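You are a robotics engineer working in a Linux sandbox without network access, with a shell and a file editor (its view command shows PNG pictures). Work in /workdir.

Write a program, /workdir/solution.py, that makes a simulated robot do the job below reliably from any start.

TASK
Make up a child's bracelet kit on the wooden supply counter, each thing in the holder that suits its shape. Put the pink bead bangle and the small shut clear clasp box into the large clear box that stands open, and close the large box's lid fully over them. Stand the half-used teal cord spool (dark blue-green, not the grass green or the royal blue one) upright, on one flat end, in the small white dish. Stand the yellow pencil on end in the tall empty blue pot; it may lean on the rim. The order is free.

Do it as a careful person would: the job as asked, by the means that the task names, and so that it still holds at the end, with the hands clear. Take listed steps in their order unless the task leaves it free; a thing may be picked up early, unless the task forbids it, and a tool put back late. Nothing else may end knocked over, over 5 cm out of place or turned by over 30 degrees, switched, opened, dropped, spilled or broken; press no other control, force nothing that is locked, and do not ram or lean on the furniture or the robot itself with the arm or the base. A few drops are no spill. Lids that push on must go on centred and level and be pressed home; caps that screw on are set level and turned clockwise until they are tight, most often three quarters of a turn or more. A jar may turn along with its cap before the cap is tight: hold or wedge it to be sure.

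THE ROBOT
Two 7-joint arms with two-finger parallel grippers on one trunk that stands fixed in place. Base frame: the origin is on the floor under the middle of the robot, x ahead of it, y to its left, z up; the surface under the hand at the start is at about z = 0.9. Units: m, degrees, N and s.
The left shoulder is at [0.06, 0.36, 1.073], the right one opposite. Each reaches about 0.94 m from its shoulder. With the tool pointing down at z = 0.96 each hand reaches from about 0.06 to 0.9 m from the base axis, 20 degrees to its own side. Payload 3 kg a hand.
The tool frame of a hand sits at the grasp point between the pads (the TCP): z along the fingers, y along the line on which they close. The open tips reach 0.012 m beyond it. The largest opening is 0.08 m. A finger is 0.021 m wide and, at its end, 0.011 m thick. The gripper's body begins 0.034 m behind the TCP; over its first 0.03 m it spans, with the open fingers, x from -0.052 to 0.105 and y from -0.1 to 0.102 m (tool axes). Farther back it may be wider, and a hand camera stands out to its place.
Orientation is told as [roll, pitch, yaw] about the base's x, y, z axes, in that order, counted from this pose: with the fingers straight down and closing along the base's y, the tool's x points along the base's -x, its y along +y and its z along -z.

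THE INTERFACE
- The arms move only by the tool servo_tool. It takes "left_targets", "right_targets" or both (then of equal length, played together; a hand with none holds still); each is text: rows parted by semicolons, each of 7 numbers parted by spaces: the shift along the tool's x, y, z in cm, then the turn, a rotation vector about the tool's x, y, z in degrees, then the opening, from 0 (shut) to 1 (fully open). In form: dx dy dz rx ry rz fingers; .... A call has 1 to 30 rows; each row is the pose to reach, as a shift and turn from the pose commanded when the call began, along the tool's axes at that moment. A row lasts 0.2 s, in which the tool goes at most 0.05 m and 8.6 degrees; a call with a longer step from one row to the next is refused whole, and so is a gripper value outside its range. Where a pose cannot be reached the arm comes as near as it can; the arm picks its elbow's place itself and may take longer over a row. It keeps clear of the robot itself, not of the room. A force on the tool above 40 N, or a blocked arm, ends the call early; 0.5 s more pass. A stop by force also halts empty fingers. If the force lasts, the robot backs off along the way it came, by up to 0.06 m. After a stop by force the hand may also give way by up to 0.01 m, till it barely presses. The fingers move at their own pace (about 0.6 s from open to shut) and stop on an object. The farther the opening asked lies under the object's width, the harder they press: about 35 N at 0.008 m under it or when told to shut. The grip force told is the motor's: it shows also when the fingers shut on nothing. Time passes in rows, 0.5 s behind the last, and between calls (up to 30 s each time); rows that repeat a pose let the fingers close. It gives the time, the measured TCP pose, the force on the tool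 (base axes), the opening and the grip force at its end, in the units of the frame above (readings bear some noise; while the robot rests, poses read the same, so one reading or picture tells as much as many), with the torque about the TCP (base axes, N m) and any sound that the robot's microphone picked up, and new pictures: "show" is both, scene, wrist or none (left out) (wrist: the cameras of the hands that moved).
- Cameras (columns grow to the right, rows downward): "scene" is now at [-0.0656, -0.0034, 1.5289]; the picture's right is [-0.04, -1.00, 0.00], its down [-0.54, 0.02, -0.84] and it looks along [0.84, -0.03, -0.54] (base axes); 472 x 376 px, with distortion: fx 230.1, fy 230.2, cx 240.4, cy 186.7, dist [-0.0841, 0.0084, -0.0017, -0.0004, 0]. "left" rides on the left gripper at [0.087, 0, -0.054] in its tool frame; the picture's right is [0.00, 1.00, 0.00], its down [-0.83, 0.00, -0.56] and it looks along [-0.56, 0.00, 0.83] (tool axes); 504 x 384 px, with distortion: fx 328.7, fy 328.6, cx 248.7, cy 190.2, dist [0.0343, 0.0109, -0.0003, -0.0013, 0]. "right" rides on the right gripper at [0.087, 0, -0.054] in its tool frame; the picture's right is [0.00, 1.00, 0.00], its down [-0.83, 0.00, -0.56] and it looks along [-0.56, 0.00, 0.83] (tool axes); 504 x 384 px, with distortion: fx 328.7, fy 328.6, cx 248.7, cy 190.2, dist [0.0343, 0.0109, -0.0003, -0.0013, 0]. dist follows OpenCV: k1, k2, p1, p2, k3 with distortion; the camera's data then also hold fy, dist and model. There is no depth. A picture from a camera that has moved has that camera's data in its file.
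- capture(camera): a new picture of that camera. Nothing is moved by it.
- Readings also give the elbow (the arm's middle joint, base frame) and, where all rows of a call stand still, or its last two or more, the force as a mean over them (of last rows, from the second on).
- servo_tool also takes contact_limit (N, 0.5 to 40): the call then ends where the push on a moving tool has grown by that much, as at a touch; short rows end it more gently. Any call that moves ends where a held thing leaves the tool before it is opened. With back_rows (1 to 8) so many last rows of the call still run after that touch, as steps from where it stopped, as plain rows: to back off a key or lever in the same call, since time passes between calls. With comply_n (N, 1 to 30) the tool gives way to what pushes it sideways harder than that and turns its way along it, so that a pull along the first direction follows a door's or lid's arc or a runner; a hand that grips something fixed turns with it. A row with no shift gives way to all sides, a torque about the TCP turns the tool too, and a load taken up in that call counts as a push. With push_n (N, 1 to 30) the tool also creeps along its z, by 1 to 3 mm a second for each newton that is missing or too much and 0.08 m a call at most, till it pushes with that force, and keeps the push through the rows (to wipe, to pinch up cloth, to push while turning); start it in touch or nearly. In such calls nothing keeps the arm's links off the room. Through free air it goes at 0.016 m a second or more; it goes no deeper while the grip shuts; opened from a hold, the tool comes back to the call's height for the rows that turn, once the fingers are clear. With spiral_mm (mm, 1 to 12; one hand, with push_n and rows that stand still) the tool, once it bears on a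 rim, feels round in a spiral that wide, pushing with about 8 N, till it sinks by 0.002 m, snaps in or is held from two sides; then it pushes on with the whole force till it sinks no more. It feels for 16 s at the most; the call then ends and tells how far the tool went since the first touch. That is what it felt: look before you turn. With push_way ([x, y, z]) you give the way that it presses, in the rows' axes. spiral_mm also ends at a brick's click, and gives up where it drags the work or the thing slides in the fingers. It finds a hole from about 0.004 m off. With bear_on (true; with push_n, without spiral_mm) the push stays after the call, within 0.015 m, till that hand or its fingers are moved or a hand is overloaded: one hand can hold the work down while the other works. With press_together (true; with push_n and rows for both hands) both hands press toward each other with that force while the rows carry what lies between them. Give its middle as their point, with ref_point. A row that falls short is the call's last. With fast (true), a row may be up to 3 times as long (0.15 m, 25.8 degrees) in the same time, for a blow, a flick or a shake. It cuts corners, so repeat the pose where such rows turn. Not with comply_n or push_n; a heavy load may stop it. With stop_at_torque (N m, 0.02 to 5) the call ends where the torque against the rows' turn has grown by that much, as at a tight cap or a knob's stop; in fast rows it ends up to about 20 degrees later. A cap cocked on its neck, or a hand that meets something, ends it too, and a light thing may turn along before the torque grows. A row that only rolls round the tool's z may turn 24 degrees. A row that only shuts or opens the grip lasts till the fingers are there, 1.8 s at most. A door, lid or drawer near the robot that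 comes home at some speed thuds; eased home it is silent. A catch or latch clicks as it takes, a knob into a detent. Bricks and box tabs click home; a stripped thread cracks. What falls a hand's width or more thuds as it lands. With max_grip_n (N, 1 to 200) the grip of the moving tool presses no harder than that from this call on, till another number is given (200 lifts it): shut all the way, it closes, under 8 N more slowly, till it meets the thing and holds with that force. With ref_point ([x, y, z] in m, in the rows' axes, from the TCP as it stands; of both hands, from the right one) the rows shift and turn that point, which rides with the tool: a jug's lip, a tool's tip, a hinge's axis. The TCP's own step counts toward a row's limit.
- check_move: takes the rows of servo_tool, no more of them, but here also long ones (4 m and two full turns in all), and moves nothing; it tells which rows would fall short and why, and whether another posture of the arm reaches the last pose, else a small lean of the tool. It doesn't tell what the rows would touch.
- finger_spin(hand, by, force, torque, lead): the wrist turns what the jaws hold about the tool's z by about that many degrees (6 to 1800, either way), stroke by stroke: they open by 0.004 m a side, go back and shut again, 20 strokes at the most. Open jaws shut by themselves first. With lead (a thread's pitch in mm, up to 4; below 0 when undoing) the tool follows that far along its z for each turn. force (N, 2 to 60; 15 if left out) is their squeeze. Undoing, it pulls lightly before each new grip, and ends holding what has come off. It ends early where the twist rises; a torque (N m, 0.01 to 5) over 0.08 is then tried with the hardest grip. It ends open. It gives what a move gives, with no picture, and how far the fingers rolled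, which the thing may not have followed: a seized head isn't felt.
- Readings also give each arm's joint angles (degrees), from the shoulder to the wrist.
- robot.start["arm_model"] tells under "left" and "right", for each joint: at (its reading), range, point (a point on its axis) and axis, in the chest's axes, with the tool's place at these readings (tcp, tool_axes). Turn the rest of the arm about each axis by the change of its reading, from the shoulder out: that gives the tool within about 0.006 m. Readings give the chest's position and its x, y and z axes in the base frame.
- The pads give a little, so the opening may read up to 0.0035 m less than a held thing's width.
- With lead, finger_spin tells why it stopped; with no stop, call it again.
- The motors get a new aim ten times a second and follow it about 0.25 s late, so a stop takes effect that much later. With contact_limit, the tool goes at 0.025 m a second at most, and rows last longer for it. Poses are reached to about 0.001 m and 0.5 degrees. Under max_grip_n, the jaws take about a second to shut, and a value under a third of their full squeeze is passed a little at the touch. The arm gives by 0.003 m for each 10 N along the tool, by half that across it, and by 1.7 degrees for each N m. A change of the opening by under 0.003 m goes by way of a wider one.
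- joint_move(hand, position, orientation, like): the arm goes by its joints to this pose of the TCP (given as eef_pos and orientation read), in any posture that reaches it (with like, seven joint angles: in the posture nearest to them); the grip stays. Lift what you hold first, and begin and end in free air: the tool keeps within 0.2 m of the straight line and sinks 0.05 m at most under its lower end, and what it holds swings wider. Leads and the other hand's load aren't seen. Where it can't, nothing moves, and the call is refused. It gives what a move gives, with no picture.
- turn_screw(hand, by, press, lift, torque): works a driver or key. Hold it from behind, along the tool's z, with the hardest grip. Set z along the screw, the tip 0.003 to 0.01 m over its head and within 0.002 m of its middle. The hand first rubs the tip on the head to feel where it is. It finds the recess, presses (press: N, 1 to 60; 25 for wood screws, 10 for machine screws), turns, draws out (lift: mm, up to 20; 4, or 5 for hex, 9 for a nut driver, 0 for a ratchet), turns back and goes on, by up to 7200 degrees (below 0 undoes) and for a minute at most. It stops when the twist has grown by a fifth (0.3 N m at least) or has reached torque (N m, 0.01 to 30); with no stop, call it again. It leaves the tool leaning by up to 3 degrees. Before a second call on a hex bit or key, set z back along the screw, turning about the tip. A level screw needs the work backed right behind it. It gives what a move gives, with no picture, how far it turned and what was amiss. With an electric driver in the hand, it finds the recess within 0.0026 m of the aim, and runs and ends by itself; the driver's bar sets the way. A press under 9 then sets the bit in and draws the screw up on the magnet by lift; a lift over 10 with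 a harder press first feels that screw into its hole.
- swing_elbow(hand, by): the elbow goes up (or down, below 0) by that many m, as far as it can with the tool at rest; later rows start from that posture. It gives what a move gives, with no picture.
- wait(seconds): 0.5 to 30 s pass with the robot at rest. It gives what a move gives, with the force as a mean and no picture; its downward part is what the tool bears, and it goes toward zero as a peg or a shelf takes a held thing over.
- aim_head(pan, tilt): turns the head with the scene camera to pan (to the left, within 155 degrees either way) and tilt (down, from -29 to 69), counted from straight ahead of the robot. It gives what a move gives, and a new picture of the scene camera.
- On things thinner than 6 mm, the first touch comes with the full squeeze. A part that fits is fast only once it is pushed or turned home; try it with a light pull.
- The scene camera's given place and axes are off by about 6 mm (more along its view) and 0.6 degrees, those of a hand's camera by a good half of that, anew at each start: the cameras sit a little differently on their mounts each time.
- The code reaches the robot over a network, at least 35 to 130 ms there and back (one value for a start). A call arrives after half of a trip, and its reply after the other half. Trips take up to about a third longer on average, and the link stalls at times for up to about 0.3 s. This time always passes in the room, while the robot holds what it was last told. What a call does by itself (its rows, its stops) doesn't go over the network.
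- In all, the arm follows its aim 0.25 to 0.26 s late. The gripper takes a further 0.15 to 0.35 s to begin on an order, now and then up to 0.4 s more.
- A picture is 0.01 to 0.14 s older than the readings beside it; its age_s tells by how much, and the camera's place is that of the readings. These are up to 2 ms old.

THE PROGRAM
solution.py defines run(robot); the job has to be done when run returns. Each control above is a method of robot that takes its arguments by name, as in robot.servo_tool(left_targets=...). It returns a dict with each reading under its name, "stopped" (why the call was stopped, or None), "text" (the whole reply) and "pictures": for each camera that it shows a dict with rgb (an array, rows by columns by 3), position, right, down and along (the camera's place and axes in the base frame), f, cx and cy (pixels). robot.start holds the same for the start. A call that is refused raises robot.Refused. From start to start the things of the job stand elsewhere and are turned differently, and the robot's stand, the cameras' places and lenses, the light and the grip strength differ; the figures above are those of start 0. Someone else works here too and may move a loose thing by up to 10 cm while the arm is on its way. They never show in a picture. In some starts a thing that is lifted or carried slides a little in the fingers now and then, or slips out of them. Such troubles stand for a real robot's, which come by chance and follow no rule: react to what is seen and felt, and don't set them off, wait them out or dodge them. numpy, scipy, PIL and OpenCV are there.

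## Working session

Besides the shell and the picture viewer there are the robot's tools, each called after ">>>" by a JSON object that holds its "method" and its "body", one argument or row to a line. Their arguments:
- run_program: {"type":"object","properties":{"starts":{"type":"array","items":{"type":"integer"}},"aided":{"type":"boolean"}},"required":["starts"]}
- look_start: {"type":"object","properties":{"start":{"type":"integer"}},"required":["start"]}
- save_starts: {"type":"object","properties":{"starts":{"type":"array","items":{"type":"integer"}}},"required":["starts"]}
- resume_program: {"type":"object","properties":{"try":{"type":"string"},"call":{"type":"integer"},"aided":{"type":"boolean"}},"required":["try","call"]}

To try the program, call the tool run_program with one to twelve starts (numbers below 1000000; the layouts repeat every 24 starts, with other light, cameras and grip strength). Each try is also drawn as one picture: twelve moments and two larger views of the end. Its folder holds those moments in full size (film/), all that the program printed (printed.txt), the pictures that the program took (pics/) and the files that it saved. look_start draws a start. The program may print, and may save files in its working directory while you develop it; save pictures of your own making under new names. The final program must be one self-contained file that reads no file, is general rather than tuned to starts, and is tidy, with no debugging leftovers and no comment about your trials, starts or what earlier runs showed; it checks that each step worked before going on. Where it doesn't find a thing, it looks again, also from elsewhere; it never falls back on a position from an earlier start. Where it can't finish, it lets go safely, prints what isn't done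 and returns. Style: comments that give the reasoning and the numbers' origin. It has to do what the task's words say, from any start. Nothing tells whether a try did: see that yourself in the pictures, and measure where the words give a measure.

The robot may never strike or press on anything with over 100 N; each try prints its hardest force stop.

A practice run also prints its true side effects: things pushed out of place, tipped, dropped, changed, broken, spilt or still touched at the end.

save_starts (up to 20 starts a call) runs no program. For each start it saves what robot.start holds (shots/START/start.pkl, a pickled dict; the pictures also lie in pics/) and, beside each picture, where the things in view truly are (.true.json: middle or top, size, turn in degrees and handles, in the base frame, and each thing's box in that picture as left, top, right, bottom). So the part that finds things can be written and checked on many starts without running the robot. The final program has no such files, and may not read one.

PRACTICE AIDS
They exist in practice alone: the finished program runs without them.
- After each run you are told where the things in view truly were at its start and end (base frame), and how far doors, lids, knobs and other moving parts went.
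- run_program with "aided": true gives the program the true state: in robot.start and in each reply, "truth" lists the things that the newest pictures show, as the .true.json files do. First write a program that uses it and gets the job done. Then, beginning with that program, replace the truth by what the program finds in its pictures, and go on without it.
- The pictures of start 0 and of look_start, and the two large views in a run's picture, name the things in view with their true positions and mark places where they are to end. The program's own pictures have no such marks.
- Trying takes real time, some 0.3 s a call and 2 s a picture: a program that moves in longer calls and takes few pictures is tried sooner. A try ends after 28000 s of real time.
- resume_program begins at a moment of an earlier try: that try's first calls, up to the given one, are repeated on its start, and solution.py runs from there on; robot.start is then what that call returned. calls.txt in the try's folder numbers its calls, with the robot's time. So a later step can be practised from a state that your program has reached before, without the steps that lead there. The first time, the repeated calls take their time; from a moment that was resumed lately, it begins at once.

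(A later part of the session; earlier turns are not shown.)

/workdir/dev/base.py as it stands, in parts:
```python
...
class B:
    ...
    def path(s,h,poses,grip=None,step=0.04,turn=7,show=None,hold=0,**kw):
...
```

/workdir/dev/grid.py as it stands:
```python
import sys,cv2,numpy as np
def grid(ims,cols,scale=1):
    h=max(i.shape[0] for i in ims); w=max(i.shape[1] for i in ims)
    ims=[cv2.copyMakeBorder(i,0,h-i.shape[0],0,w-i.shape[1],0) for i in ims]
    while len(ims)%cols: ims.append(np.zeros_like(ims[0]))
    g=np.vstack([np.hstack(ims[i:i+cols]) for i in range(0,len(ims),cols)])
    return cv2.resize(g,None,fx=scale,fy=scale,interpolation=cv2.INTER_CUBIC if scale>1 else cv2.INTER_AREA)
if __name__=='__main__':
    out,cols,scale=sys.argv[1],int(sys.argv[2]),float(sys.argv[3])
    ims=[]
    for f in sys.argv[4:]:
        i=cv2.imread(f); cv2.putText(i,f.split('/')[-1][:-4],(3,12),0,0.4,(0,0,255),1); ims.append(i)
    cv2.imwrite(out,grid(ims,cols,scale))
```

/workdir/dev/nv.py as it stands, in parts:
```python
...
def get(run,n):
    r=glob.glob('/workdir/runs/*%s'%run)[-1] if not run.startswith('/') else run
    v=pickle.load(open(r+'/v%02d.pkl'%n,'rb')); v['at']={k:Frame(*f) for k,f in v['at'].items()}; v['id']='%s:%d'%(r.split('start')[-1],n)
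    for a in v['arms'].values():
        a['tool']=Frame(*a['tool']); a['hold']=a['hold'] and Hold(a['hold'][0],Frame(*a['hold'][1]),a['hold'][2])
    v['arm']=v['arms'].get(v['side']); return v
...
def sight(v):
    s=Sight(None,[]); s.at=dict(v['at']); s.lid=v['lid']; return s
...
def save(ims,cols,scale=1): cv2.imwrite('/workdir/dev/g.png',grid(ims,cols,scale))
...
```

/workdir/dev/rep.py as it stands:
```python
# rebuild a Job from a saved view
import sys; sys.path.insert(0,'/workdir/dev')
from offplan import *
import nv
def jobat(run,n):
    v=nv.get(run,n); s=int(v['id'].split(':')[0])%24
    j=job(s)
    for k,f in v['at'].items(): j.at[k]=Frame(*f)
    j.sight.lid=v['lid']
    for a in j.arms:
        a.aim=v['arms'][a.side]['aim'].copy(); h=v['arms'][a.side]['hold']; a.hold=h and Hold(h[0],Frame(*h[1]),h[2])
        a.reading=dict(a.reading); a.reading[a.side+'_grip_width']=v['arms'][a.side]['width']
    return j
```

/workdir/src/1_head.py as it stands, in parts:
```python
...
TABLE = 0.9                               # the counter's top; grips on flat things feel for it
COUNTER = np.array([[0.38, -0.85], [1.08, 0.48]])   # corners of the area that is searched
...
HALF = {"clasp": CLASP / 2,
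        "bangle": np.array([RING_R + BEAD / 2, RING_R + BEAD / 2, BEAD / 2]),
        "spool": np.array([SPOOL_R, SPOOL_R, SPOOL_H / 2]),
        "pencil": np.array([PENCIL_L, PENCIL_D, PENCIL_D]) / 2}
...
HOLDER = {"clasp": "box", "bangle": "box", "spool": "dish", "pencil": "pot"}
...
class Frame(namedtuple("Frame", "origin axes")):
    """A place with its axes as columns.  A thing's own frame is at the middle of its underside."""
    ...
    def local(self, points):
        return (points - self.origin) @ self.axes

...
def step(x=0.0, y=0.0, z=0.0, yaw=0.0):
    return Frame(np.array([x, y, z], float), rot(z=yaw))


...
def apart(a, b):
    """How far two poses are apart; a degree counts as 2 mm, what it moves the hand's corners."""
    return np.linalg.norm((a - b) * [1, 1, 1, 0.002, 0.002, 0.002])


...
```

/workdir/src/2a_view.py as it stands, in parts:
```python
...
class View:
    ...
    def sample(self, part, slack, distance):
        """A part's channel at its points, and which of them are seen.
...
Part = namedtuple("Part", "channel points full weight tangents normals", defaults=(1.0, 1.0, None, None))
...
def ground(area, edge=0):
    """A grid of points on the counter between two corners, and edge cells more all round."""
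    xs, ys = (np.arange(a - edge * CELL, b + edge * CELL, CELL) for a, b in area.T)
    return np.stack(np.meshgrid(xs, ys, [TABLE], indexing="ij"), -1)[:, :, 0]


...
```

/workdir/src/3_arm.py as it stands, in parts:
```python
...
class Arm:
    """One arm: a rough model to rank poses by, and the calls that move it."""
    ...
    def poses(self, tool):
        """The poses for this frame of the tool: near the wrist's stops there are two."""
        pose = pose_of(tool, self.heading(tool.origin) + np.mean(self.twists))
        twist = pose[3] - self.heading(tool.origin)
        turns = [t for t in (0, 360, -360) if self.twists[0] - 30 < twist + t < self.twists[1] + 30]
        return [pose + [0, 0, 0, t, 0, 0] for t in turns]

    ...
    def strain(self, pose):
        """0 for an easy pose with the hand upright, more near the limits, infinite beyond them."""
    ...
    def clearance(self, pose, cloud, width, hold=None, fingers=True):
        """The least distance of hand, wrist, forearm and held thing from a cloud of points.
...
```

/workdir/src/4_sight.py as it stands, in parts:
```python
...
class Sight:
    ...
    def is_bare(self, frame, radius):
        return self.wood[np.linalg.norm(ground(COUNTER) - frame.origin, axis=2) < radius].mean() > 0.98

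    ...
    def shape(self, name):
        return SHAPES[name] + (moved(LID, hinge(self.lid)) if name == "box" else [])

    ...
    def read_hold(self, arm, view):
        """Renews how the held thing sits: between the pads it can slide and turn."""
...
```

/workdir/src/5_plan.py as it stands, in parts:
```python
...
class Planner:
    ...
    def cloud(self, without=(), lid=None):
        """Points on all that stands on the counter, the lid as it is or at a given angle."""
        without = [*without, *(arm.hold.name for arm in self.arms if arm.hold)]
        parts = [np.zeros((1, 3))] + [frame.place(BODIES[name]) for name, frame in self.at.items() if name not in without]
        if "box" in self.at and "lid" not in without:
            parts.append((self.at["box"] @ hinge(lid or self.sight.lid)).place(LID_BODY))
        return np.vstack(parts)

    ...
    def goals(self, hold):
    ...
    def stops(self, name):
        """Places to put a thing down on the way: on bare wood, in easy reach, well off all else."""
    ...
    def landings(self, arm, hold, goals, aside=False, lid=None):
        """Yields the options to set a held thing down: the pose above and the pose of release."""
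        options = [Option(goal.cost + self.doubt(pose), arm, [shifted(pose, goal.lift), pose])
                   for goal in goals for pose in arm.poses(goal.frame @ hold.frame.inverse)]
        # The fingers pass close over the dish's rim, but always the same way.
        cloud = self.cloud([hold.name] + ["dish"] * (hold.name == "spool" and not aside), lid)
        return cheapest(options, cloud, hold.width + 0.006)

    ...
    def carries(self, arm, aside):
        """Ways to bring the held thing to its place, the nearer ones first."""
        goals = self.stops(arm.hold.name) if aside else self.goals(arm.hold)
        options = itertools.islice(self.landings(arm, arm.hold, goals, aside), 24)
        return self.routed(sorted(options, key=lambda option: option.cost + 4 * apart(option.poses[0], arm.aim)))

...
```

```bash
cd /workdir && cat src/3_arm.py src/4_sight.py
```

```text
# ------------------------------------------------------------------------------ the arm

# What a hand holds: the thing's own frame in the tool's frame, and its width between the pads.
Hold = namedtuple("Hold", "name frame width")


def hand_boxes(width):
    """The hand as boxes (low corner, high corner) in the tool's frame, the fingers first.

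    Measured on side views: a finger is 12 mm thick over its pad and 26 mm at its root.
    """
    tip, root = width / 2 + 0.012, width / 2 + 0.026
    return np.array([[[-0.0105, -tip, -0.010], [0.0105, tip, TIP]],
                     [[-0.012, -root, -0.034], [0.012, root, -0.014]],
                     [[-0.024, -0.104, -0.125], [0.024, 0.104, -0.034]],     # body
                     [[-0.053, -0.020, -0.085], [0.0, 0.020, -0.042]],       # block on its back
                     [[0.0, -0.016, -0.100], [0.112, 0.016, -0.042]],        # camera and stalk
                     [[-0.040, -0.095, -0.160], [0.040, 0.095, -0.112]]])    # wrist's buttons


class Arm:
    """One arm: a rough model to rank poses by, and the calls that move it."""

    def __init__(self, robot, side):
        self.robot, self.side = robot, side
        model = robot.start["arm_model"][side]
        joints, tcp = np.array(model["point"]), np.array(model["tcp"])
        along = np.array(model["tool_axes"])[2]
        self.shoulder = joints[0] + robot.start["chest position"]
        self.upper = np.linalg.norm(joints[3] - joints[0])
        self.fore = np.linalg.norm(joints[5] - joints[3])
        self.length = (tcp - joints[5]) @ along
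        self.offset = np.linalg.norm(tcp - joints[5] - self.length * along)
        # The last joint's range, as the hand's yaw counted from the arm's own heading.
        self.twists = sorted(-np.sign(np.dot(model["axis"][6], along)) * np.array(model["range"][6]))
        self.home = np.array([0.34, np.copysign(0.42, self.shoulder[1]), TABLE + 0.35, 0, 0, 0])
        self.reading = robot.start
        self.aim = self.measured(0.0)            # the commanded pose, which rows count from
        self.opening = self.width
        self.hold = None
        self.trail = []                          # the way by which it last came

    # ---- model

    def heading(self, point):
        return np.degrees(np.arctan2(point[1] - self.shoulder[1], point[0] - self.shoulder[0]))

    def poses(self, tool):
        """The poses for this frame of the tool: near the wrist's stops there are two."""
        pose = pose_of(tool, self.heading(tool.origin) + np.mean(self.twists))
        twist = pose[3] - self.heading(tool.origin)
        turns = [t for t in (0, 360, -360) if self.twists[0] - 30 < twist + t < self.twists[1] + 30]
        return [pose + [0, 0, 0, t, 0, 0] for t in turns]

    def skeleton(self, pose):
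        """With the elbow up: the wrist's two joints, the elbow, the forearm's axis, spare reach."""
        z = axes(pose)[:, 2]
        head = pose[:3] - self.length * z
        forearm = unit(head - self.shoulder)
        for _ in range(2):
            wrist = head - self.offset * unit(forearm - (forearm @ z) * z)
            span = np.linalg.norm(wrist - self.shoulder)
            out = (wrist - self.shoulder) / span
            up = unit(UP - out[2] * out)
            a = (span ** 2 + self.upper ** 2 - self.fore ** 2) / (2 * span)
            elbow = self.shoulder + a * out + np.sqrt(max(self.upper ** 2 - a * a, 0)) * up
            # The elbow sits off the forearm's axis, which so points 12 degrees lower.
            chord = unit(wrist - elbow)
            forearm = unit(chord - 0.21 * unit(up - (up @ chord) * chord))
        return head, wrist, elbow, forearm, self.upper + self.fore - span

    def strain(self, pose):
        """0 for an easy pose with the hand upright, more near the limits, infinite beyond them."""
        head, wrist, _, forearm, spare = self.skeleton(pose)
        tool, out = axes(pose), head - wrist
        twist = np.degrees(np.arctan2(-out @ tool[:, 1], -out @ tool[:, 0]))
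        rough = pose[3] - self.heading(pose)
        twist = rough + wrap(twist - rough)
        over = max(self.twists[0] - twist, twist - self.twists[1])
        bend = np.degrees(np.arccos(np.clip(forearm @ tool[:, 2], -1, 1)))
        # A swing of the elbow makes up for some 25 degrees beyond the last joint's stop;
        # a wrist that is nearly straight would have to flip.
        if not 0.003 < spare < 0.45 or over > 25 or bend < 15:
            return np.inf
        return (2 * max(0, 1 - spare / 0.04) ** 2 + max(0, over + 15) / 15 + max(0, 40 - bend) / 25
                + np.hypot(*pose[4:]) / 60)

    def bars(self, pose):
        """The links as round bars; the forearm carries its wrist by a blade on its inner side."""
        head, wrist, elbow, forearm, _ = self.skeleton(pose)
        z = axes(pose)[:, 2]
        side = np.copysign(0.075, -self.shoulder[1]) * unit(np.cross(forearm, z))
        return [(pose[:3] - 0.15 * z, pose[:3] - 0.25 * z, 0.048), (head, wrist, 0.056), (wrist, elbow, 0.06),
                (wrist + side, wrist + side - 0.2 * forearm, 0.05)]

    def clearance(self, pose, cloud, width, hold=None, fingers=True):
        """The least distance of hand, wrist, forearm and held thing from a cloud of points.

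        The counter counts for all but the fingers and the held thing, which have to touch it.
        """
        tool, boxes = frame_of(pose), hand_boxes(width)
        middle, half = boxes.mean(1), (boxes[:, 1] - boxes[:, 0]) / 2
        heights = pose[2] + middle @ tool.axes[2] - half @ np.abs(tool.axes[2]) - TABLE
        least = heights[2:].min() if heights[0] > -0.002 else heights[0]
        local = tool.local(cloud)
        local = local[np.einsum("ij,ij->i", local, local) < 0.25 ** 2]
        if len(local):
            first = 0 if fingers else 2
            gaps = np.maximum(np.abs(local[:, None] - middle[first:]) - half[first:], 0)
            least = min(least, np.sqrt(np.einsum("ijk,ijk->ij", gaps, gaps).min()))
            if hold:
                offsets = np.abs(hold.frame.local(local) - HALF[hold.name] * UP)
                if hold.name in ROUND:
                    offsets[:, 0], offsets[:, 1] = np.hypot(offsets[:, 0], offsets[:, 1]), 0
                gaps = np.maximum(offsets - HALF[hold.name], 0)
                least = min(least, np.sqrt(np.einsum("ij,ij->i", gaps, gaps).min()))
        bars = self.bars(pose)
        tall = cloud[cloud[:, 2] > min(bars[0][0][2], bars[1][1][2]) - 0.11]
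        for a, b, radius in bars:
            least = min(least, min(a[2], b[2]) - radius - TABLE)
            if len(tall):
                d = tall - a
                d = d - np.clip(d @ (b - a) / ((b - a) @ (b - a)), 0, 1)[:, None] * (b - a)
                least = min(least, np.sqrt(np.einsum("ij,ij->i", d, d).min()) - radius)
        return least

    def fingers(self):
        """The bodies that the hand's own camera cannot see through."""
        half = self.width / 2
        tip = corners((-0.0105, half - 0.002, -0.012), (0.007, half + 0.015, TIP))
        stem = np.vstack([corners((-0.0105, half + 0.008, -0.012), (0.007, half + 0.017, 0)),
                          corners((-0.012, half + 0.012, -0.04), (0.009, half + 0.03, -0.034))])
        return [self.tool.place(body * [1, side, 1]) for body in (tip, stem) for side in (1, -1)]

    def bodies(self):
        """The bodies that the head's camera cannot see through."""
        ball = corners((-0.8,) * 3, (0.8,) * 3)
        return ([self.tool.place(corners(*box)) for box in hand_boxes(self.width)]
                + [np.vstack([a + radius * ball, b + radius * ball]) for a, b, radius in self.bars(self.aim)])

    # ---- readings and moves

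    @property
    def width(self):
        return self.reading[self.side + "_grip_width"]

    @property
    def tool(self):
        turn = Rotation.from_euler("xyz", self.reading[self.side + "_orientation"], degrees=True)
        return Frame(np.array(self.reading[self.side + "_eef_pos"]), turn.as_matrix() @ DOWN)

    def measured(self, near_yaw):
        return pose_of(self.tool, near_yaw)

    def rows(self, poses):
        """The targets' text for these poses, counted from the commanded one."""
        start, turn, rows = frame_of(self.aim), np.zeros(3), []
        for pose in poses:
            # Past half a turn the vector has to grow on, not flip to the short way round.
            short = rotvec(start.axes.T @ axes(pose))
            turn = min(short, short - 360 * unit(short), key=lambda v, last=turn: np.linalg.norm(v - last))
            rows.append([*(100 * start.local(pose[:3])), *turn, np.clip(self.opening / OPENING, 0, 1)])
        return {self.side + "_targets": "; ".join(" ".join(f"{v:.3f}" for v in row) for row in rows)}

    def reaches(self, poses):
        """Whether the robot's own check lets the arm run through these poses."""
        rows = [p for a, b in zip([self.aim] + poses, poses) for p in blend(a, b, 0.5, 45)]
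        if len(rows) > 30:
            rows = [rows[i] for i in np.linspace(0, len(rows) - 1, 30).round().astype(int)]
        try:
            return "every row is in reach" in self.robot.check_move(**self.rows(rows))["text"]
        except self.robot.Refused:
            return False

    def move(self, poses, opening=None, stride=0.03, rest=1, **options):
        """Runs through the poses; tells whether it got to the last one.

        The arm follows 0.25 s late, so each pose is given twice, lest the corner be cut.
        """
        if opening is not None:
            self.opening = opening
        rows = []
        for a, b in zip([self.aim] + poses, poses):
            rows += blend(a, b, stride, 7.5) + [b]
        rows = rows[:-1] + rows[-1:] * rest
        # 22 rows stay under half a turn; a touch is best felt for in one call of up to 30.
        calls = int(np.ceil(len(rows) / (30 if "contact_limit" in options else 22)))
        for part in np.array_split(np.array(rows), calls):
            self.reading = self.robot.servo_tool(**self.rows(part), **options)
            if self.reading["stopped"] or "out of reach" in self.reading["text"]:
                nearest = min([self.aim, *part], key=lambda pose: apart(self.measured(pose[3]), pose))
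                self.aim = self.measured(nearest[3])
                return False
            # Readings scatter by 1 mm round the commanded pose: going half the way to
            # them keeps our count of it from drifting, without taking on their noise.
            self.aim = (part[-1] + self.measured(part[-1][3])) / 2
        return True

    def follow(self, way, opening=None):
        """Runs along a planned way, more gently with a load."""
        self.trail = [self.aim] + way[:-1]
        return self.move(way, opening, 0.025 if self.hold else 0.035)

    def feel(self, pose, force=3.0):
        """Creeps toward a pose; tells whether it met something on the way.

        The knock at a touch grows with the speed: it goes as slowly as one call allows.
        """
        stride = np.clip(np.linalg.norm(pose[:3] - self.aim[:3]) / 29, 0.0015, 0.003)
        self.move([pose], stride=stride, rest=0, contact_limit=force)
        return bool(self.reading["stopped"])

    def grip(self, force):
        """Shuts in place; under a force limit the jaws need up to 1.4 s."""
        self.move([self.aim], 0.0, rest=7, max_grip_n=force)

    def set_fingers(self, opening):
        """Brings the empty fingers to an opening in place, and waits till they are there."""
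        for _ in range(3):
            self.move([self.aim], opening, rest=3, max_grip_n=200)
            if abs(self.width - opening) < 0.003:
                break


# ----------------------------------------------------------------- where the things are

Shot = namedtuple("Shot", "picture side tool fingers load")
LANDMARKS = ("jar", "bottle", "lamp")     # tall things that are only to be kept clear of


def is_plain(found, least=0.8, shown=0.5):
    """Whether a fit is the thing itself: other things and bare wood match by 0.7 at most."""
    return found.match >= least and found.shown > shown


def around(frame, reach):
    return frame.origin[:2] + [[-reach], [reach]]


class Sight:
    """Takes the pictures, and keeps where each thing was last seen."""

    def __init__(self, robot, arms):
        self.robot, self.arms = robot, arms
        self.at = {}                      # each thing's frame
        self.unsure = set()               # those that are no longer where they were seen
        self.lid = None                   # how far the large box is open
        self.mounts = {arm.side: [] for arm in arms}
        self.head_shift = np.zeros(3)
        self.wood = np.zeros(ground(COUNTER).shape[:2], bool)

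    # ---- pictures

    def shoot(self, arm):
        picture = self.robot.capture(camera=arm.side)["pictures"][arm.side]
        tool, mounts = arm.tool, self.mounts[arm.side]
        # A hand's camera sits some mm off its given place; its own fingertips show by how much.
        if len(mounts) < 5 and (arm.width > OPENING - 0.001 or not mounts):
            tips = fit([View(picture)], FINGERTIPS, tool, [0.013, 0.013, 0.013, 0, 0, 0])
            mounts.append(tips.frame.local(tool.origin))
        # The bangle and the pencil hide next to nothing.
        bulky = arm.hold and arm.hold.name in ("clasp", "spool")
        load = [(tool @ arm.hold.frame).place(hull(arm.hold.name))] if bulky else []
        return Shot(picture, arm.side, tool, arm.fingers(), load)

    def view(self, shot):
        return View(shot.picture, shot.fingers + shot.load, shot.tool.axes @ np.median(self.mounts[shot.side], 0))

    def head_view(self):
        picture = self.robot.capture(camera="scene")["pictures"]["scene"]
        return View(picture, [body for arm in self.arms for body in arm.bodies()], self.head_shift)

    # ---- what is where

    def knows(self, name):
        return name in self.at and name not in self.unsure

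    def is_in(self, name):
        """Whether a thing is in its holder as asked, by where the two were last seen."""
        if not (self.knows(name) and HOLDER[name] in self.at):
            return False
        inside = self.at[HOLDER[name]].inverse @ self.at[name]
        points = inside.place(hull(name))
        if name == "spool":
            return inside.tilt < 10 and np.hypot(*inside.origin[:2]) < 0.018
        if name == "pencil":
            return abs(inside.axes[2, 0]) > 0.6 and np.hypot(*points[points[:, 2].argmin(), :2]) < POT_FOOT_R + 0.01
        # Sight is good to 3 mm from close by, and to twice that from afar.
        return (np.abs(points[:, :2]) < BOX_INNER + 0.007).all() and points[:, 2].max() < BOX[2] + 0.002

    def is_bare(self, frame, radius):
        return self.wood[np.linalg.norm(ground(COUNTER) - frame.origin, axis=2) < radius].mean() > 0.98

    def note(self, name, frame):
        """Takes down a thing's place; what it holds has gone along with it."""
        for content in HOLDER:
            if HOLDER[content] == name and self.is_in(content):
                self.at[content] = frame @ self.at[name].inverse @ self.at[content]
        self.at[name] = frame
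        self.unsure.discard(name)

    def shape(self, name):
        return SHAPES[name] + (moved(LID, hinge(self.lid)) if name == "box" else [])

    # ---- finding

    def chart(self, shots):
        """Finds all things in pictures of the whole counter."""
        views, head = [self.view(shot) for shot in shots], self.head_view()
        value, seen = sum(view.sample(Part("wood", ground(COUNTER)), 0, 1) for view in views)
        self.wood = value > 0.4 * seen
        for name in LANDMARKS:
            # Keeping clear of a wrong place does less harm than knowing of none.
            if name not in self.at:
                self.at[name] = search(views + [head], SHAPES[name], COUNTER, YAWS.get(name, [0]))[0].frame
        for name in ("box", "dish", "pot", *HOLDER):
            if not self.is_settled(name):
                self.find(views, name, COUNTER)
        # The head's camera is the rougher one: it is set right on the pot, which it has to watch.
        if self.knows("pot"):
            found = fit([head], SHAPES["pot"], self.at["pot"], [0.03, 0.03, 0, 0, 0, 0])
            if is_plain(found, 0.7):
                self.head_shift = self.head_shift + self.at["pot"].origin - found.frame.origin

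    def is_settled(self, name):
        """Whether a thing is in its holder, where it was seen from closer by than a survey gets."""
        return name in HOLDER and self.is_in(name)

    def find(self, views, name, area):
        """Looks for a thing anywhere in an area; tells whether it was found."""
        for found, least in self.guesses(views, name, area):
            if is_plain(found, least, shown=0.7):
                self.note(name, self.hinged(views, found.frame) if name == "box" else found.frame)
                return True
        self.unsure.add(name)
        return False

    def track(self, views, name):
        """Renews a thing's place from views of where it was; tells whether they show it."""
        last, reach = self.at[name], [0.02, 0.02, 0, 0, 0, 12 * (name in YAWS)]
        found = fit(views, self.shape(name), last, reach)
        if name == "pencil":
            # Its ends are told apart only from close by.  Its yellow part is 6 mm off its middle.
            other = fit(views, SHAPES[name], found.frame @ step(x=0.012, yaw=180), reach)
            found = other if other.match > found.match + 0.015 else found
        # Someone else may have moved it by up to 10 cm; a pencil that was let go may stand or lie.
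        if not is_plain(found) or (name == "pencil" and name in self.unsure):
            return self.find(views, name, around(last, 0.13))
        self.note(name, found.frame)
        return True

    def watch_pot(self, view):
        """Renews the pot's place from the head's view; where an arm hides it, the last one has to do."""
        return rate([view], SHAPES["pot"], self.at["pot"])[1] < 0.6 or self.track([view], "pot")

    def guesses(self, views, name, area):
        """Yields fits of a thing, each with the match that it needs: the freer a fit, the more."""
        if name == "pencil" and "pot" in self.at:
            # It takes two views that agree: from one side it might be lying behind the pot.
            # Those that have it end on tell nothing.
            telling = [view for view in views if is_plain(self.standing([view]), shown=0.7)]
            if len(telling) > 1:
                yield self.standing(telling), 0.8
            if telling and len(views) == 1:
                return
        fits = search(views, SHAPES[name], area, YAWS.get(name, [0]))
        yield from ((found, 0.8) for found in fits)
        if name == "spool":
            found = search(views, moved(LYING_SPOOL, ON_ITS_SIDE), area, range(0, 180, 15))[0]
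            yield found._replace(frame=found.frame @ ON_ITS_SIDE), 0.85
        if name in HOLDER:
            # It may lean on something, by up to the height of the large box.
            reach = [0.025, 0.025, 0.018, 40, 40, 20 * (name in YAWS)]
            yield from ((fit(views, SHAPES[name], found.frame @ step(z=0.018), reach), 0.95) for found in fits[:2])

    def standing(self, views):
        """The best fit of the pencil with its foot in the pot and its shaft on the rim."""
        pot, frames = fit(views, SHAPES["pot"], self.at["pot"], [0.015, 0.015, 0, 0, 0, 0]).frame, []
        feet = np.vstack([circle(0.024, 0.004, 8), circle(0.042, 0.004, 16)])
        for foot, rim in itertools.product(feet, circle(POT_R - 0.006, POT_H, 48)):
            x, y, z = rim - foot
            turn = rot(z=np.degrees(np.arctan2(y, x))) @ rot(y=-np.degrees(np.arctan2(z, np.hypot(x, y))))
            frames.append(pot @ Frame(foot, turn))
        found = fit(views, SHAFT, best_of(views, SHAFT, frames, 0.003)[1].frame, [0, 0.005, 0.005, 0, 3, 3])
        return found._replace(frame=found.frame @ step(x=PENCIL_L / 2, z=-PENCIL_D / 2))

    def hinged(self, views, box):
        """The large box's frame turned so that the hinge is on its +y side."""
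        both = [box, box @ step(yaw=180)]
        if self.lid is not None and self.lid < 90:
            return min(both, key=lambda frame: abs(wrap(frame.yaw - self.at["box"].yaw)))
        # Only beyond upright does the lid stand open by itself.
        options = list(itertools.product(both, range(92, 132, 2)))
        box, self.lid = options[best_of(views, LID, [frame @ hinge(angle) for frame, angle in options], 0.003)[0]]
        return box

    def read_lid(self, views):
        """Renews the lid's angle; tells whether the views show the lid."""
        angles = [*range(0, 16, 2), *range(60, 172, 2)]
        k, found = best_of(views, LID, [self.at["box"] @ hinge(angle) for angle in angles], 0.003)
        if is_plain(found):
            self.lid = angles[k]
        return is_plain(found)

    def read_hold(self, arm, view):
        """Renews how the held thing sits: between the pads it can slide and turn."""
        hold, tool = arm.hold, arm.tool
        shape, error = moved(HELD[hold.name], hold.frame), 0.008 if hold.name == "pencil" else 0.002
        firm = fit([view], shape, tool, [error, error, error, 2, 2, 2])
        slid = fit([view], shape, tool, [0.012, error, 0.012, 4, 32, 4])
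        # One camera tells depth poorly, so a slide is only believed where it fits clearly better.
        if is_plain(slid) and slid.match > firm.match + 0.06:
            shift = tool.inverse @ slid.frame
            if hold.name == "pencil":
                shift = shift._replace(origin=np.zeros(3))      # that much is the head camera's own error
            arm.hold = hold._replace(frame=shift @ hold.frame)
```

```bash
cd /workdir && cat dev/nv.py | head -40; cat > /tmp/t1.py <<'E'
import sys; sys.path.insert(0,'/workdir/dev')
from rep import *
j=jobat('019_start104',27); v=nv.get('019_start104',27)
a=j.arms[0]; print(a.aim,a.hold.frame.origin, a.hold.frame.axes)
print(v['T']['pencil'], v['T']['spare tool pot']['centre'])
view=nv.view(v)
j.sight.head_shift=v['head_shift']
a.reading['right_eef_pos']=v['arms']['right']['tool'][0]
tool=Frame(*v['arms']['right']['tool'])
Arm.tool=property(lambda s:tool)
j.sight.read_hold(a,view)
print(a.hold.frame.origin, a.hold.frame.axes)
g=j.planner.goals(a.hold); print(len(g))
L=list(itertools.islice(j.planner.landings(a,a.hold,g),24)); print(len(L))
for o in L[:6]: print(o.cost,o.poses)
print('clear',a.clearance(a.aim,j.planner.cloud(),a.width,a.hold))
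C=list(itertools.islice(j.planner.carries(a,False),3)); print(len(C))
s=j.planner.stops('pencil'); print(len(s))
L=list(itertools.islice(j.planner.landings(a,a.hold,s,True),24)); print(len(L))
E
OMP_NUM_THREADS=1 python3 /tmp/t1.py
```

```text
import sys,time,os,pickle,glob; sys.path.insert(0,'/workdir/dev')
from grid import grid
exec(''.join(open('/workdir/src/'+f).read() for f in sorted(os.listdir('/workdir/src')) if f[0] in '123456'))
np.set_printoptions(precision=3,suppress=True,linewidth=200)
TN={'box':'card box','clasp':'clasp box','bangle':'bead bangle','spool':'half-used cord spool','dish':'sorting dish','pencil':'pencil','pot':'spare tool pot'}
def get(run,n):
    r=glob.glob('/workdir/runs/*%s'%run)[-1] if not run.startswith('/') else run
    v=pickle.load(open(r+'/v%02d.pkl'%n,'rb')); v['at']={k:Frame(*f) for k,f in v['at'].items()}; v['id']='%s:%d'%(r.split('start')[-1],n)
    for a in v['arms'].values():
        a['tool']=Frame(*a['tool']); a['hold']=a['hold'] and Hold(a['hold'][0],Frame(*a['hold'][1]),a['hold'][2])
    v['arm']=v['arms'].get(v['side']); return v
def every(pat):
    for r in sorted(glob.glob('/workdir/runs/'+pat)):
        for f in sorted(glob.glob(r+'/v*.pkl')): yield get(r,int(f.split('/v')[-1][:-4]))
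def view(v,load=True):
    if v['side']=='scene': return View(v['pic'],[b for a in v['arms'].values() for b in a['hidden']],v['head_shift'])
    a=v['arm']; H=list(a['hidden'])
    if load and a['hold'] and a['hold'].name in('clasp','spool'): H.append((a['tool']@a['hold'].frame).place(hull(a['hold'].name)))
    m=v['mounts'][v['side']]
    return View(v['pic'],H,a['tool'].axes@np.median(m,0) if m else 0)
def truth(v,n):
    t=v['T'][TN[n]]; return step(*t['centre'][:2],t['foot_top_z'][0],t['yaw'] if n in YAWS else 0)
def sight(v):
    s=Sight(None,[]); s.at=dict(v['at']); s.lid=v['lid']; return s
def draw(V,shape=(),frame=None,im=None,col=None,text=None):
    if im is None:
        im=np.ascontiguousarray(V.camera['rgb'][...,::-1]).copy(); im[~V.open]=im[~V.open]*.7
    for k,p in enumerate(moved(shape,frame)):
        c,r,a=V.pixels(p.points); a=V.sample(p,0,1)[1]>0
        for x,y in zip(c[a],r[a]): cv2.circle(im,(int(x+.5),int(y+.5)),1,col or [(0,0,255),(0,160,0),(255,0,0),(0,0,0),(255,0,255),(0,200,200)][k%6],-1)
    if text: cv2.putText(im,text,(3,14),0,.5,(0,0,255),1)
    return im
def parts(Vs,shape,frame,slack=0):
    out=[]
    for p in moved(shape,frame):
        val,seen=sum(V.sample(p,slack,np.linalg.norm(V.eye-frame.origin)) for V in Vs)
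        out.append(val.sum()/seen.sum() if seen.sum()>2 else np.nan)
    return np.array(out)
def save(ims,cols,scale=1): cv2.imwrite('/workdir/dev/g.png',grid(ims,cols,scale))
if __name__=='__main__':
[ 0.673  0.126  1.174 89.857 74.05  -9.797] [ 0.048 -0.     0.039] [[ 0.914 -0.     0.407]
 [-0.    -1.     0.   ]
 [ 0.407 -0.    -0.914]]
{'name': 'pencil', 'centre': [0.68, 0.129, 1.117], 'size': [0.172, 0.008, 0.008], 'yaw': 121.0, 'tilt': 79, 'foot_top_z': [1.032, 1.202]} [0.696, 0.159, 0.955]
[ 0.058 -0.003  0.021] [[ 0.995 -0.06   0.085]
 [-0.058 -0.998 -0.022]
 [ 0.086  0.017 -0.996]]
72
0
clear 0.022949836648139457
0
24
24
```

```bash
cd /workdir && cat >> /tmp/t1.py <<'E'
for o in L[:24]: print(round(o.cost,2),o.poses[0], 4*apart(o.poses[0],a.aim))
t=time.time()
C=list(itertools.islice(j.planner.carries(a,True),3)); print(len(C),time.time()-t)
print('strain',a.strain(a.aim))
for o,w in C: print(o.poses[0],w)
E
OMP_NUM_THREADS=1 python3 /tmp/t1.py | tail -32; sed -n 1,166p src/1_head.py
```

```text
0
24
24
1.14 [ 0.7    0.02   0.966 86.628 -4.93  -0.984] 1.134757384593709
1.36 [  0.61   -0.052   0.966 -63.372   3.778   3.318] 1.7584520545097284
1.6 [  0.67    0.012   0.966 116.628  -3.778  -3.318] 1.1558189091926636
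1.69 [ 0.58   0.06   0.966 86.628 -4.93  -0.984] 1.1419379505264384
1.74 [ 0.61   0.052  0.966 56.628 -4.762  1.613] 1.148419147676161
1.75 [  0.58   -0.06    0.966 -93.372   4.93    0.984] 1.9611489025958673
1.82 [  0.7    -0.1     0.966 -93.372   4.93    0.984] 1.995834927340036
1.86 [  0.632  -0.03    0.966 -33.372   1.613   4.762] 1.55869497015542
1.86 [  0.528   0.03    0.966 146.628  -1.613  -4.762] 1.3226496401794123
2.04 [  0.752  -0.07    0.966 -33.372   1.613   4.762] 1.6516398826793852
2.05 [  0.55    0.052   0.966 116.628  -3.778  -3.318] 1.207135478237854
2.44 [  0.528  -0.03    0.966 206.628   3.318  -3.778] 1.616431072727276
2.5 [  0.52   -0.      0.966 176.628   0.984  -4.93 ] 1.464710877348523
2.54 [  0.55   -0.052   0.966 236.628   4.762  -1.613] 1.769540254240873
2.59 [ 0.632  0.03   0.966 26.628 -3.318  3.778] 1.2314574484834304
3.12 [  0.64   -0.04    0.966 176.628   0.984  -4.93 ] 1.405499908666134
3.22 [ 0.73   0.012  0.966 56.628 -4.762  1.613] 1.194992814529036
3.39 [  0.67   -0.092   0.966 236.628   4.762  -1.613] 1.7728608240431423
3.49 [ 0.76  -0.04   0.966 -3.372 -0.984  4.93 ] 1.477974477213124
3.69 [  0.648  -0.01    0.966 146.628  -1.613  -4.762] 1.2537630783653764
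3.84 [  0.73   -0.092   0.966 -63.372   3.778   3.318] 1.8260110673425727
4.03 [  0.648  -0.07    0.966 206.628   3.318  -3.778] 1.584982397026462
4.41 [   0.67    -0.092    0.966 -123.372    4.762   -1.613] 2.161994718420888
4.69 [ 0.752 -0.01   0.966 26.628 -3.318  3.778] 1.3183594879602027
3 0.28621888160705566
strain 1.2449240330178895
[ 0.7    0.02   0.966 86.628 -4.93  -0.984] [array([ 0.673,  0.126,  1.174, 88.566, 42.458, -6.272]), array([ 0.7  ,  0.02 ,  0.966, 87.92 , 26.662, -4.51 ]), array([ 0.7  ,  0.02 ,  0.966, 86.628, -4.93 , -0.984])]
[  0.67    0.012   0.966 116.628  -3.778  -3.318] [array([  0.673,   0.126,   1.174, 100.566,  42.919,  -7.206]), array([  0.67 ,   0.012,   0.966, 105.92 ,  27.353,  -5.91 ]), array([  0.67 ,   0.012,   0.966, 116.628,  -3.778,  -3.318])]
[ 0.58   0.06   0.966 86.628 -4.93  -0.984] [array([ 0.673,  0.126,  1.174, 88.566, 42.458, -6.272]), array([ 0.58 ,  0.06 ,  0.966, 87.92 , 26.662, -4.51 ]), array([ 0.58 ,  0.06 ,  0.966, 86.628, -4.93 , -0.984])]
"""Make up the bracelet kit: clasp box and bangle into the large box, lid shut, spool
into the dish, pencil into the pot.

Things are found by fitting their known shapes to the pictures.  Each move is chosen from
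many candidates by the arm's reach and by its distance from all that stands on the counter.
A thing is looked at again right before it is gripped, a holder and the held thing right
before it is set down, and each result once the hand has let go.

Units: m, degrees, N.  A "pose" of a hand is (x, y, z, yaw, lean about x, lean about y); its
yaw is not wrapped, so that a blend of two poses turns the wrist the way its last joint allows.
"""
import functools
import heapq
import itertools
from collections import namedtuple

import cv2
import numpy as np
from scipy.ndimage import maximum_filter
from scipy.spatial.transform import Rotation

# ------------------------------------------------------------------ sizes and geometry

TABLE = 0.9                               # the counter's top; grips on flat things feel for it
COUNTER = np.array([[0.38, -0.85], [1.08, 0.48]])   # corners of the area that is searched

# The things, measured from pictures at known distances.
BOX = np.array([0.150, 0.111, 0.036])     # large box; its hinge runs along the +y rim
BOX_INNER = np.array([0.073, 0.0535])     # from its middle to the walls
BOX_FLOOR, LID_T = 0.002, 0.004            # thickness of its floor and of its lid
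CLASP = np.array([0.068, 0.045, 0.015])   # the shut clasp box
RING_R, BEAD = 0.029, 0.008               # bangle: circle through the beads, bead's width
SPOOL_R, SPOOL_H = 0.0245, 0.046
DISH_R, DISH_H, DISH_FLOOR = 0.0415, 0.033, 0.004
PENCIL_L, PENCIL_D = 0.172, 0.008         # its point is at +x
POT_R, POT_FOOT_R, POT_H = 0.059, 0.046, 0.109

# Half sizes of the things that are carried, and where they belong.
HALF = {"clasp": CLASP / 2,
        "bangle": np.array([RING_R + BEAD / 2, RING_R + BEAD / 2, BEAD / 2]),
        "spool": np.array([SPOOL_R, SPOOL_R, SPOOL_H / 2]),
        "pencil": np.array([PENCIL_L, PENCIL_D, PENCIL_D]) / 2}
ROUND = ("bangle", "spool")
HOLDER = {"clasp": "box", "bangle": "box", "spool": "dish", "pencil": "pot"}

# The hand, from its data sheet.
OPENING, TIP, FINGER_HALF = 0.08, 0.012, 0.0105
CAMERA = np.array([0.087, 0.0, -0.054])
DOWN = np.diag([-1.0, 1.0, -1.0])         # the tool's axes at orientation zero
UP = np.array([0.0, 0.0, 1.0])


def rot(x=0.0, y=0.0, z=0.0):
    """The rotation matrix of a rotation vector in degrees."""
    return cv2.Rodrigues(np.radians([float(x), float(y), float(z)]))[0]


def rotvec(matrix):
    """The rotation vector of a matrix, by way of its quaternion (sound near half turns too)."""
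    return Rotation.from_matrix(matrix).as_rotvec(degrees=True)


def unit(v):
    return v / ((v @ v) ** 0.5 + 1e-12)


def wrap(angle, period=360.0):
    return (angle + period / 2) % period - period / 2


class Frame(namedtuple("Frame", "origin axes")):
    """A place with its axes as columns.  A thing's own frame is at the middle of its underside."""

    def place(self, points):
        return self.origin + np.asarray(points, float) @ self.axes.T

    def local(self, points):
        return (points - self.origin) @ self.axes

    def __matmul__(self, inner):
        return Frame(self.place(inner.origin), self.axes @ inner.axes)

    @property
    def inverse(self):
        return Frame(-self.origin @ self.axes, self.axes.T)

    @property
    def yaw(self):
        return np.degrees(np.arctan2(self.axes[1, 0], self.axes[0, 0]))

    @property
    def tilt(self):
        return np.degrees(np.arccos(min(abs(self.axes[2, 2]), 1)))

    def is_near(self, other, distance, angle):
        return (np.linalg.norm(self.origin - other.origin) < distance
                and np.linalg.norm(rotvec(self.axes.T @ other.axes)) < angle)


def step(x=0.0, y=0.0, z=0.0, yaw=0.0):
    return Frame(np.array([x, y, z], float), rot(z=yaw))


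def axes(pose):
    """The tool's axes at a pose, as columns."""
    return rot(pose[4], pose[5]) @ rot(z=pose[3]) @ DOWN


def frame_of(pose):
    return Frame(pose[:3], axes(pose))


def pose_of(tool, near_yaw):
    """The pose of this frame of the tool whose yaw is nearest to near_yaw."""
    z = tool.axes[:, 2]
    lean = unit(np.array([z[1], -z[0]])) * np.degrees(np.arccos(np.clip(-z[2], -1, 1)))
    yaw = Frame(tool.origin, rot(*lean).T @ tool.axes @ DOWN).yaw
    return np.array([*tool.origin, near_yaw + wrap(yaw - near_yaw), *lean])


def shifted(pose, by):
    return np.concatenate([pose[:3] + by, pose[3:]])


def backed(pose, by):
    """The pose drawn back along the fingers."""
    return shifted(pose, -by * axes(pose)[:, 2])


def apart(a, b):
    """How far two poses are apart; a degree counts as 2 mm, what it moves the hand's corners."""
    return np.linalg.norm((a - b) * [1, 1, 1, 0.002, 0.002, 0.002])


def blend(a, b, stride, turn):
    """Poses from behind a up to b, at most stride and turn apart."""
    d = b - a
    n = int(np.ceil(max(np.linalg.norm(d[:3]) / stride, (abs(d[3]) + np.hypot(*d[4:])) / turn, 1)))
    return [a + d * i / n for i in range(1, n + 1)]


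def circle(radius, z, count, centre=(0.0, 0.0), stretch=1.0):
    a = np.linspace(0, 2 * np.pi, count, endpoint=False)
    return np.column_stack([centre[0] + radius * np.cos(a),
                            centre[1] + stretch * radius * np.sin(a), np.full(count, z)])


def line(a, b, count):
    return np.linspace(np.asarray(a, float), np.asarray(b, float), count)


def corners(low, high):
    return np.array(list(itertools.product(*zip(low, high))), float)


def hull(name):
    """The outermost points of a carried thing, in its own frame."""
    x, y, z = HALF[name]
    if name in ROUND:
        return np.vstack([circle(x, 0, 16), circle(x, 2 * z, 16)])
    return corners((-x, -y, 0), (x, y, 2 * z))


def hinge(angle):
    """The large lid's frame in its box's: it reaches along -y, with z to its outside."""
    return Frame(np.array([0, BOX[1] / 2, BOX[2]]), rot(x=-angle))
```

```bash
cd /workdir && cat > /tmp/t2.py <<'E'
import sys; sys.path.insert(0,'/workdir/dev')
from rep import *
import glob
ims=[]
for r in sorted(glob.glob('/workdir/runs/01[79]_start*')):
    vs=[nv.get(r,n) for n in range(1,8)]
    views=[nv.view(v) for v in vs]
    value, seen = sum(view.sample(Part("wood", ground(COUNTER)), 0, 1) for view in views)
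    wood=value>0.4*seen
    n=len(glob.glob(r+'/v*.pkl'))
    last=[k for k in range(1,n+1) if any(a['hold'] and a['hold'].name=='pencil' for a in nv.get(r,k)['arms'].values())][0]
    j=jobat(r,last); j.sight.wood=wood
    first=nv.get(r,9)['at']
    def count(name):
        others=j.planner.cloud([name])[:,:2]; c=0;d=0
        for x, y in itertools.product(np.arange(0.5, 0.76, 0.04), np.arange(-0.44, 0.33, 0.04)):
            if np.hypot(*(others - [x, y]).T).min()>HALF[name][0]+0.035:
                d+=1; c+=j.sight.is_bare(step(x,y,TABLE),HALF[name][0]+0.03)
        return c,d
    a=count('pencil'); im=wood*120
    w=wood.copy()
    for name in HOLDER:
        w|=(np.abs(first[name].local(ground(COUNTER)))[...,:2]<HALF[name][:2]+0.02+HALF[name][2]).all(2)
    j.sight.wood=w
    print(r[-12:],a,count('pencil'))
    im=(im+w*120).astype(np.uint8)
    ims.append(cv2.cvtColor(im,cv2.COLOR_GRAY2BGR))
print(im.shape)
nv.save(ims,4,1 if im.shape[1]>250 else 2)
E
OMP_NUM_THREADS=1 python3 /tmp/t2.py
```

```text
017_start100 (np.int64(13), 41) (np.int64(23), 41)
017_start101 (np.int64(0), 52) (np.int64(12), 52)
017_start107 (np.int64(2), 73) (np.int64(16), 73)
017_start108 (np.int64(8), 52) (np.int64(27), 52)
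/017_start96 (np.int64(7), 26) (np.int64(11), 26)
/017_start97 (np.int64(1), 60) (np.int64(18), 60)
/017_start98 (np.int64(9), 35) (np.int64(24), 35)
/017_start99 (np.int64(6), 61) (np.int64(22), 61)
019_start102 (np.int64(4), 71) (np.int64(19), 71)
019_start103 (np.int64(3), 28) (np.int64(15), 28)
019_start104 (np.int64(0), 29) (np.int64(2), 29)
019_start105 (np.int64(5), 57) (np.int64(16), 57)
019_start106 (np.int64(4), 29) (np.int64(7), 29)
(140, 266)
```

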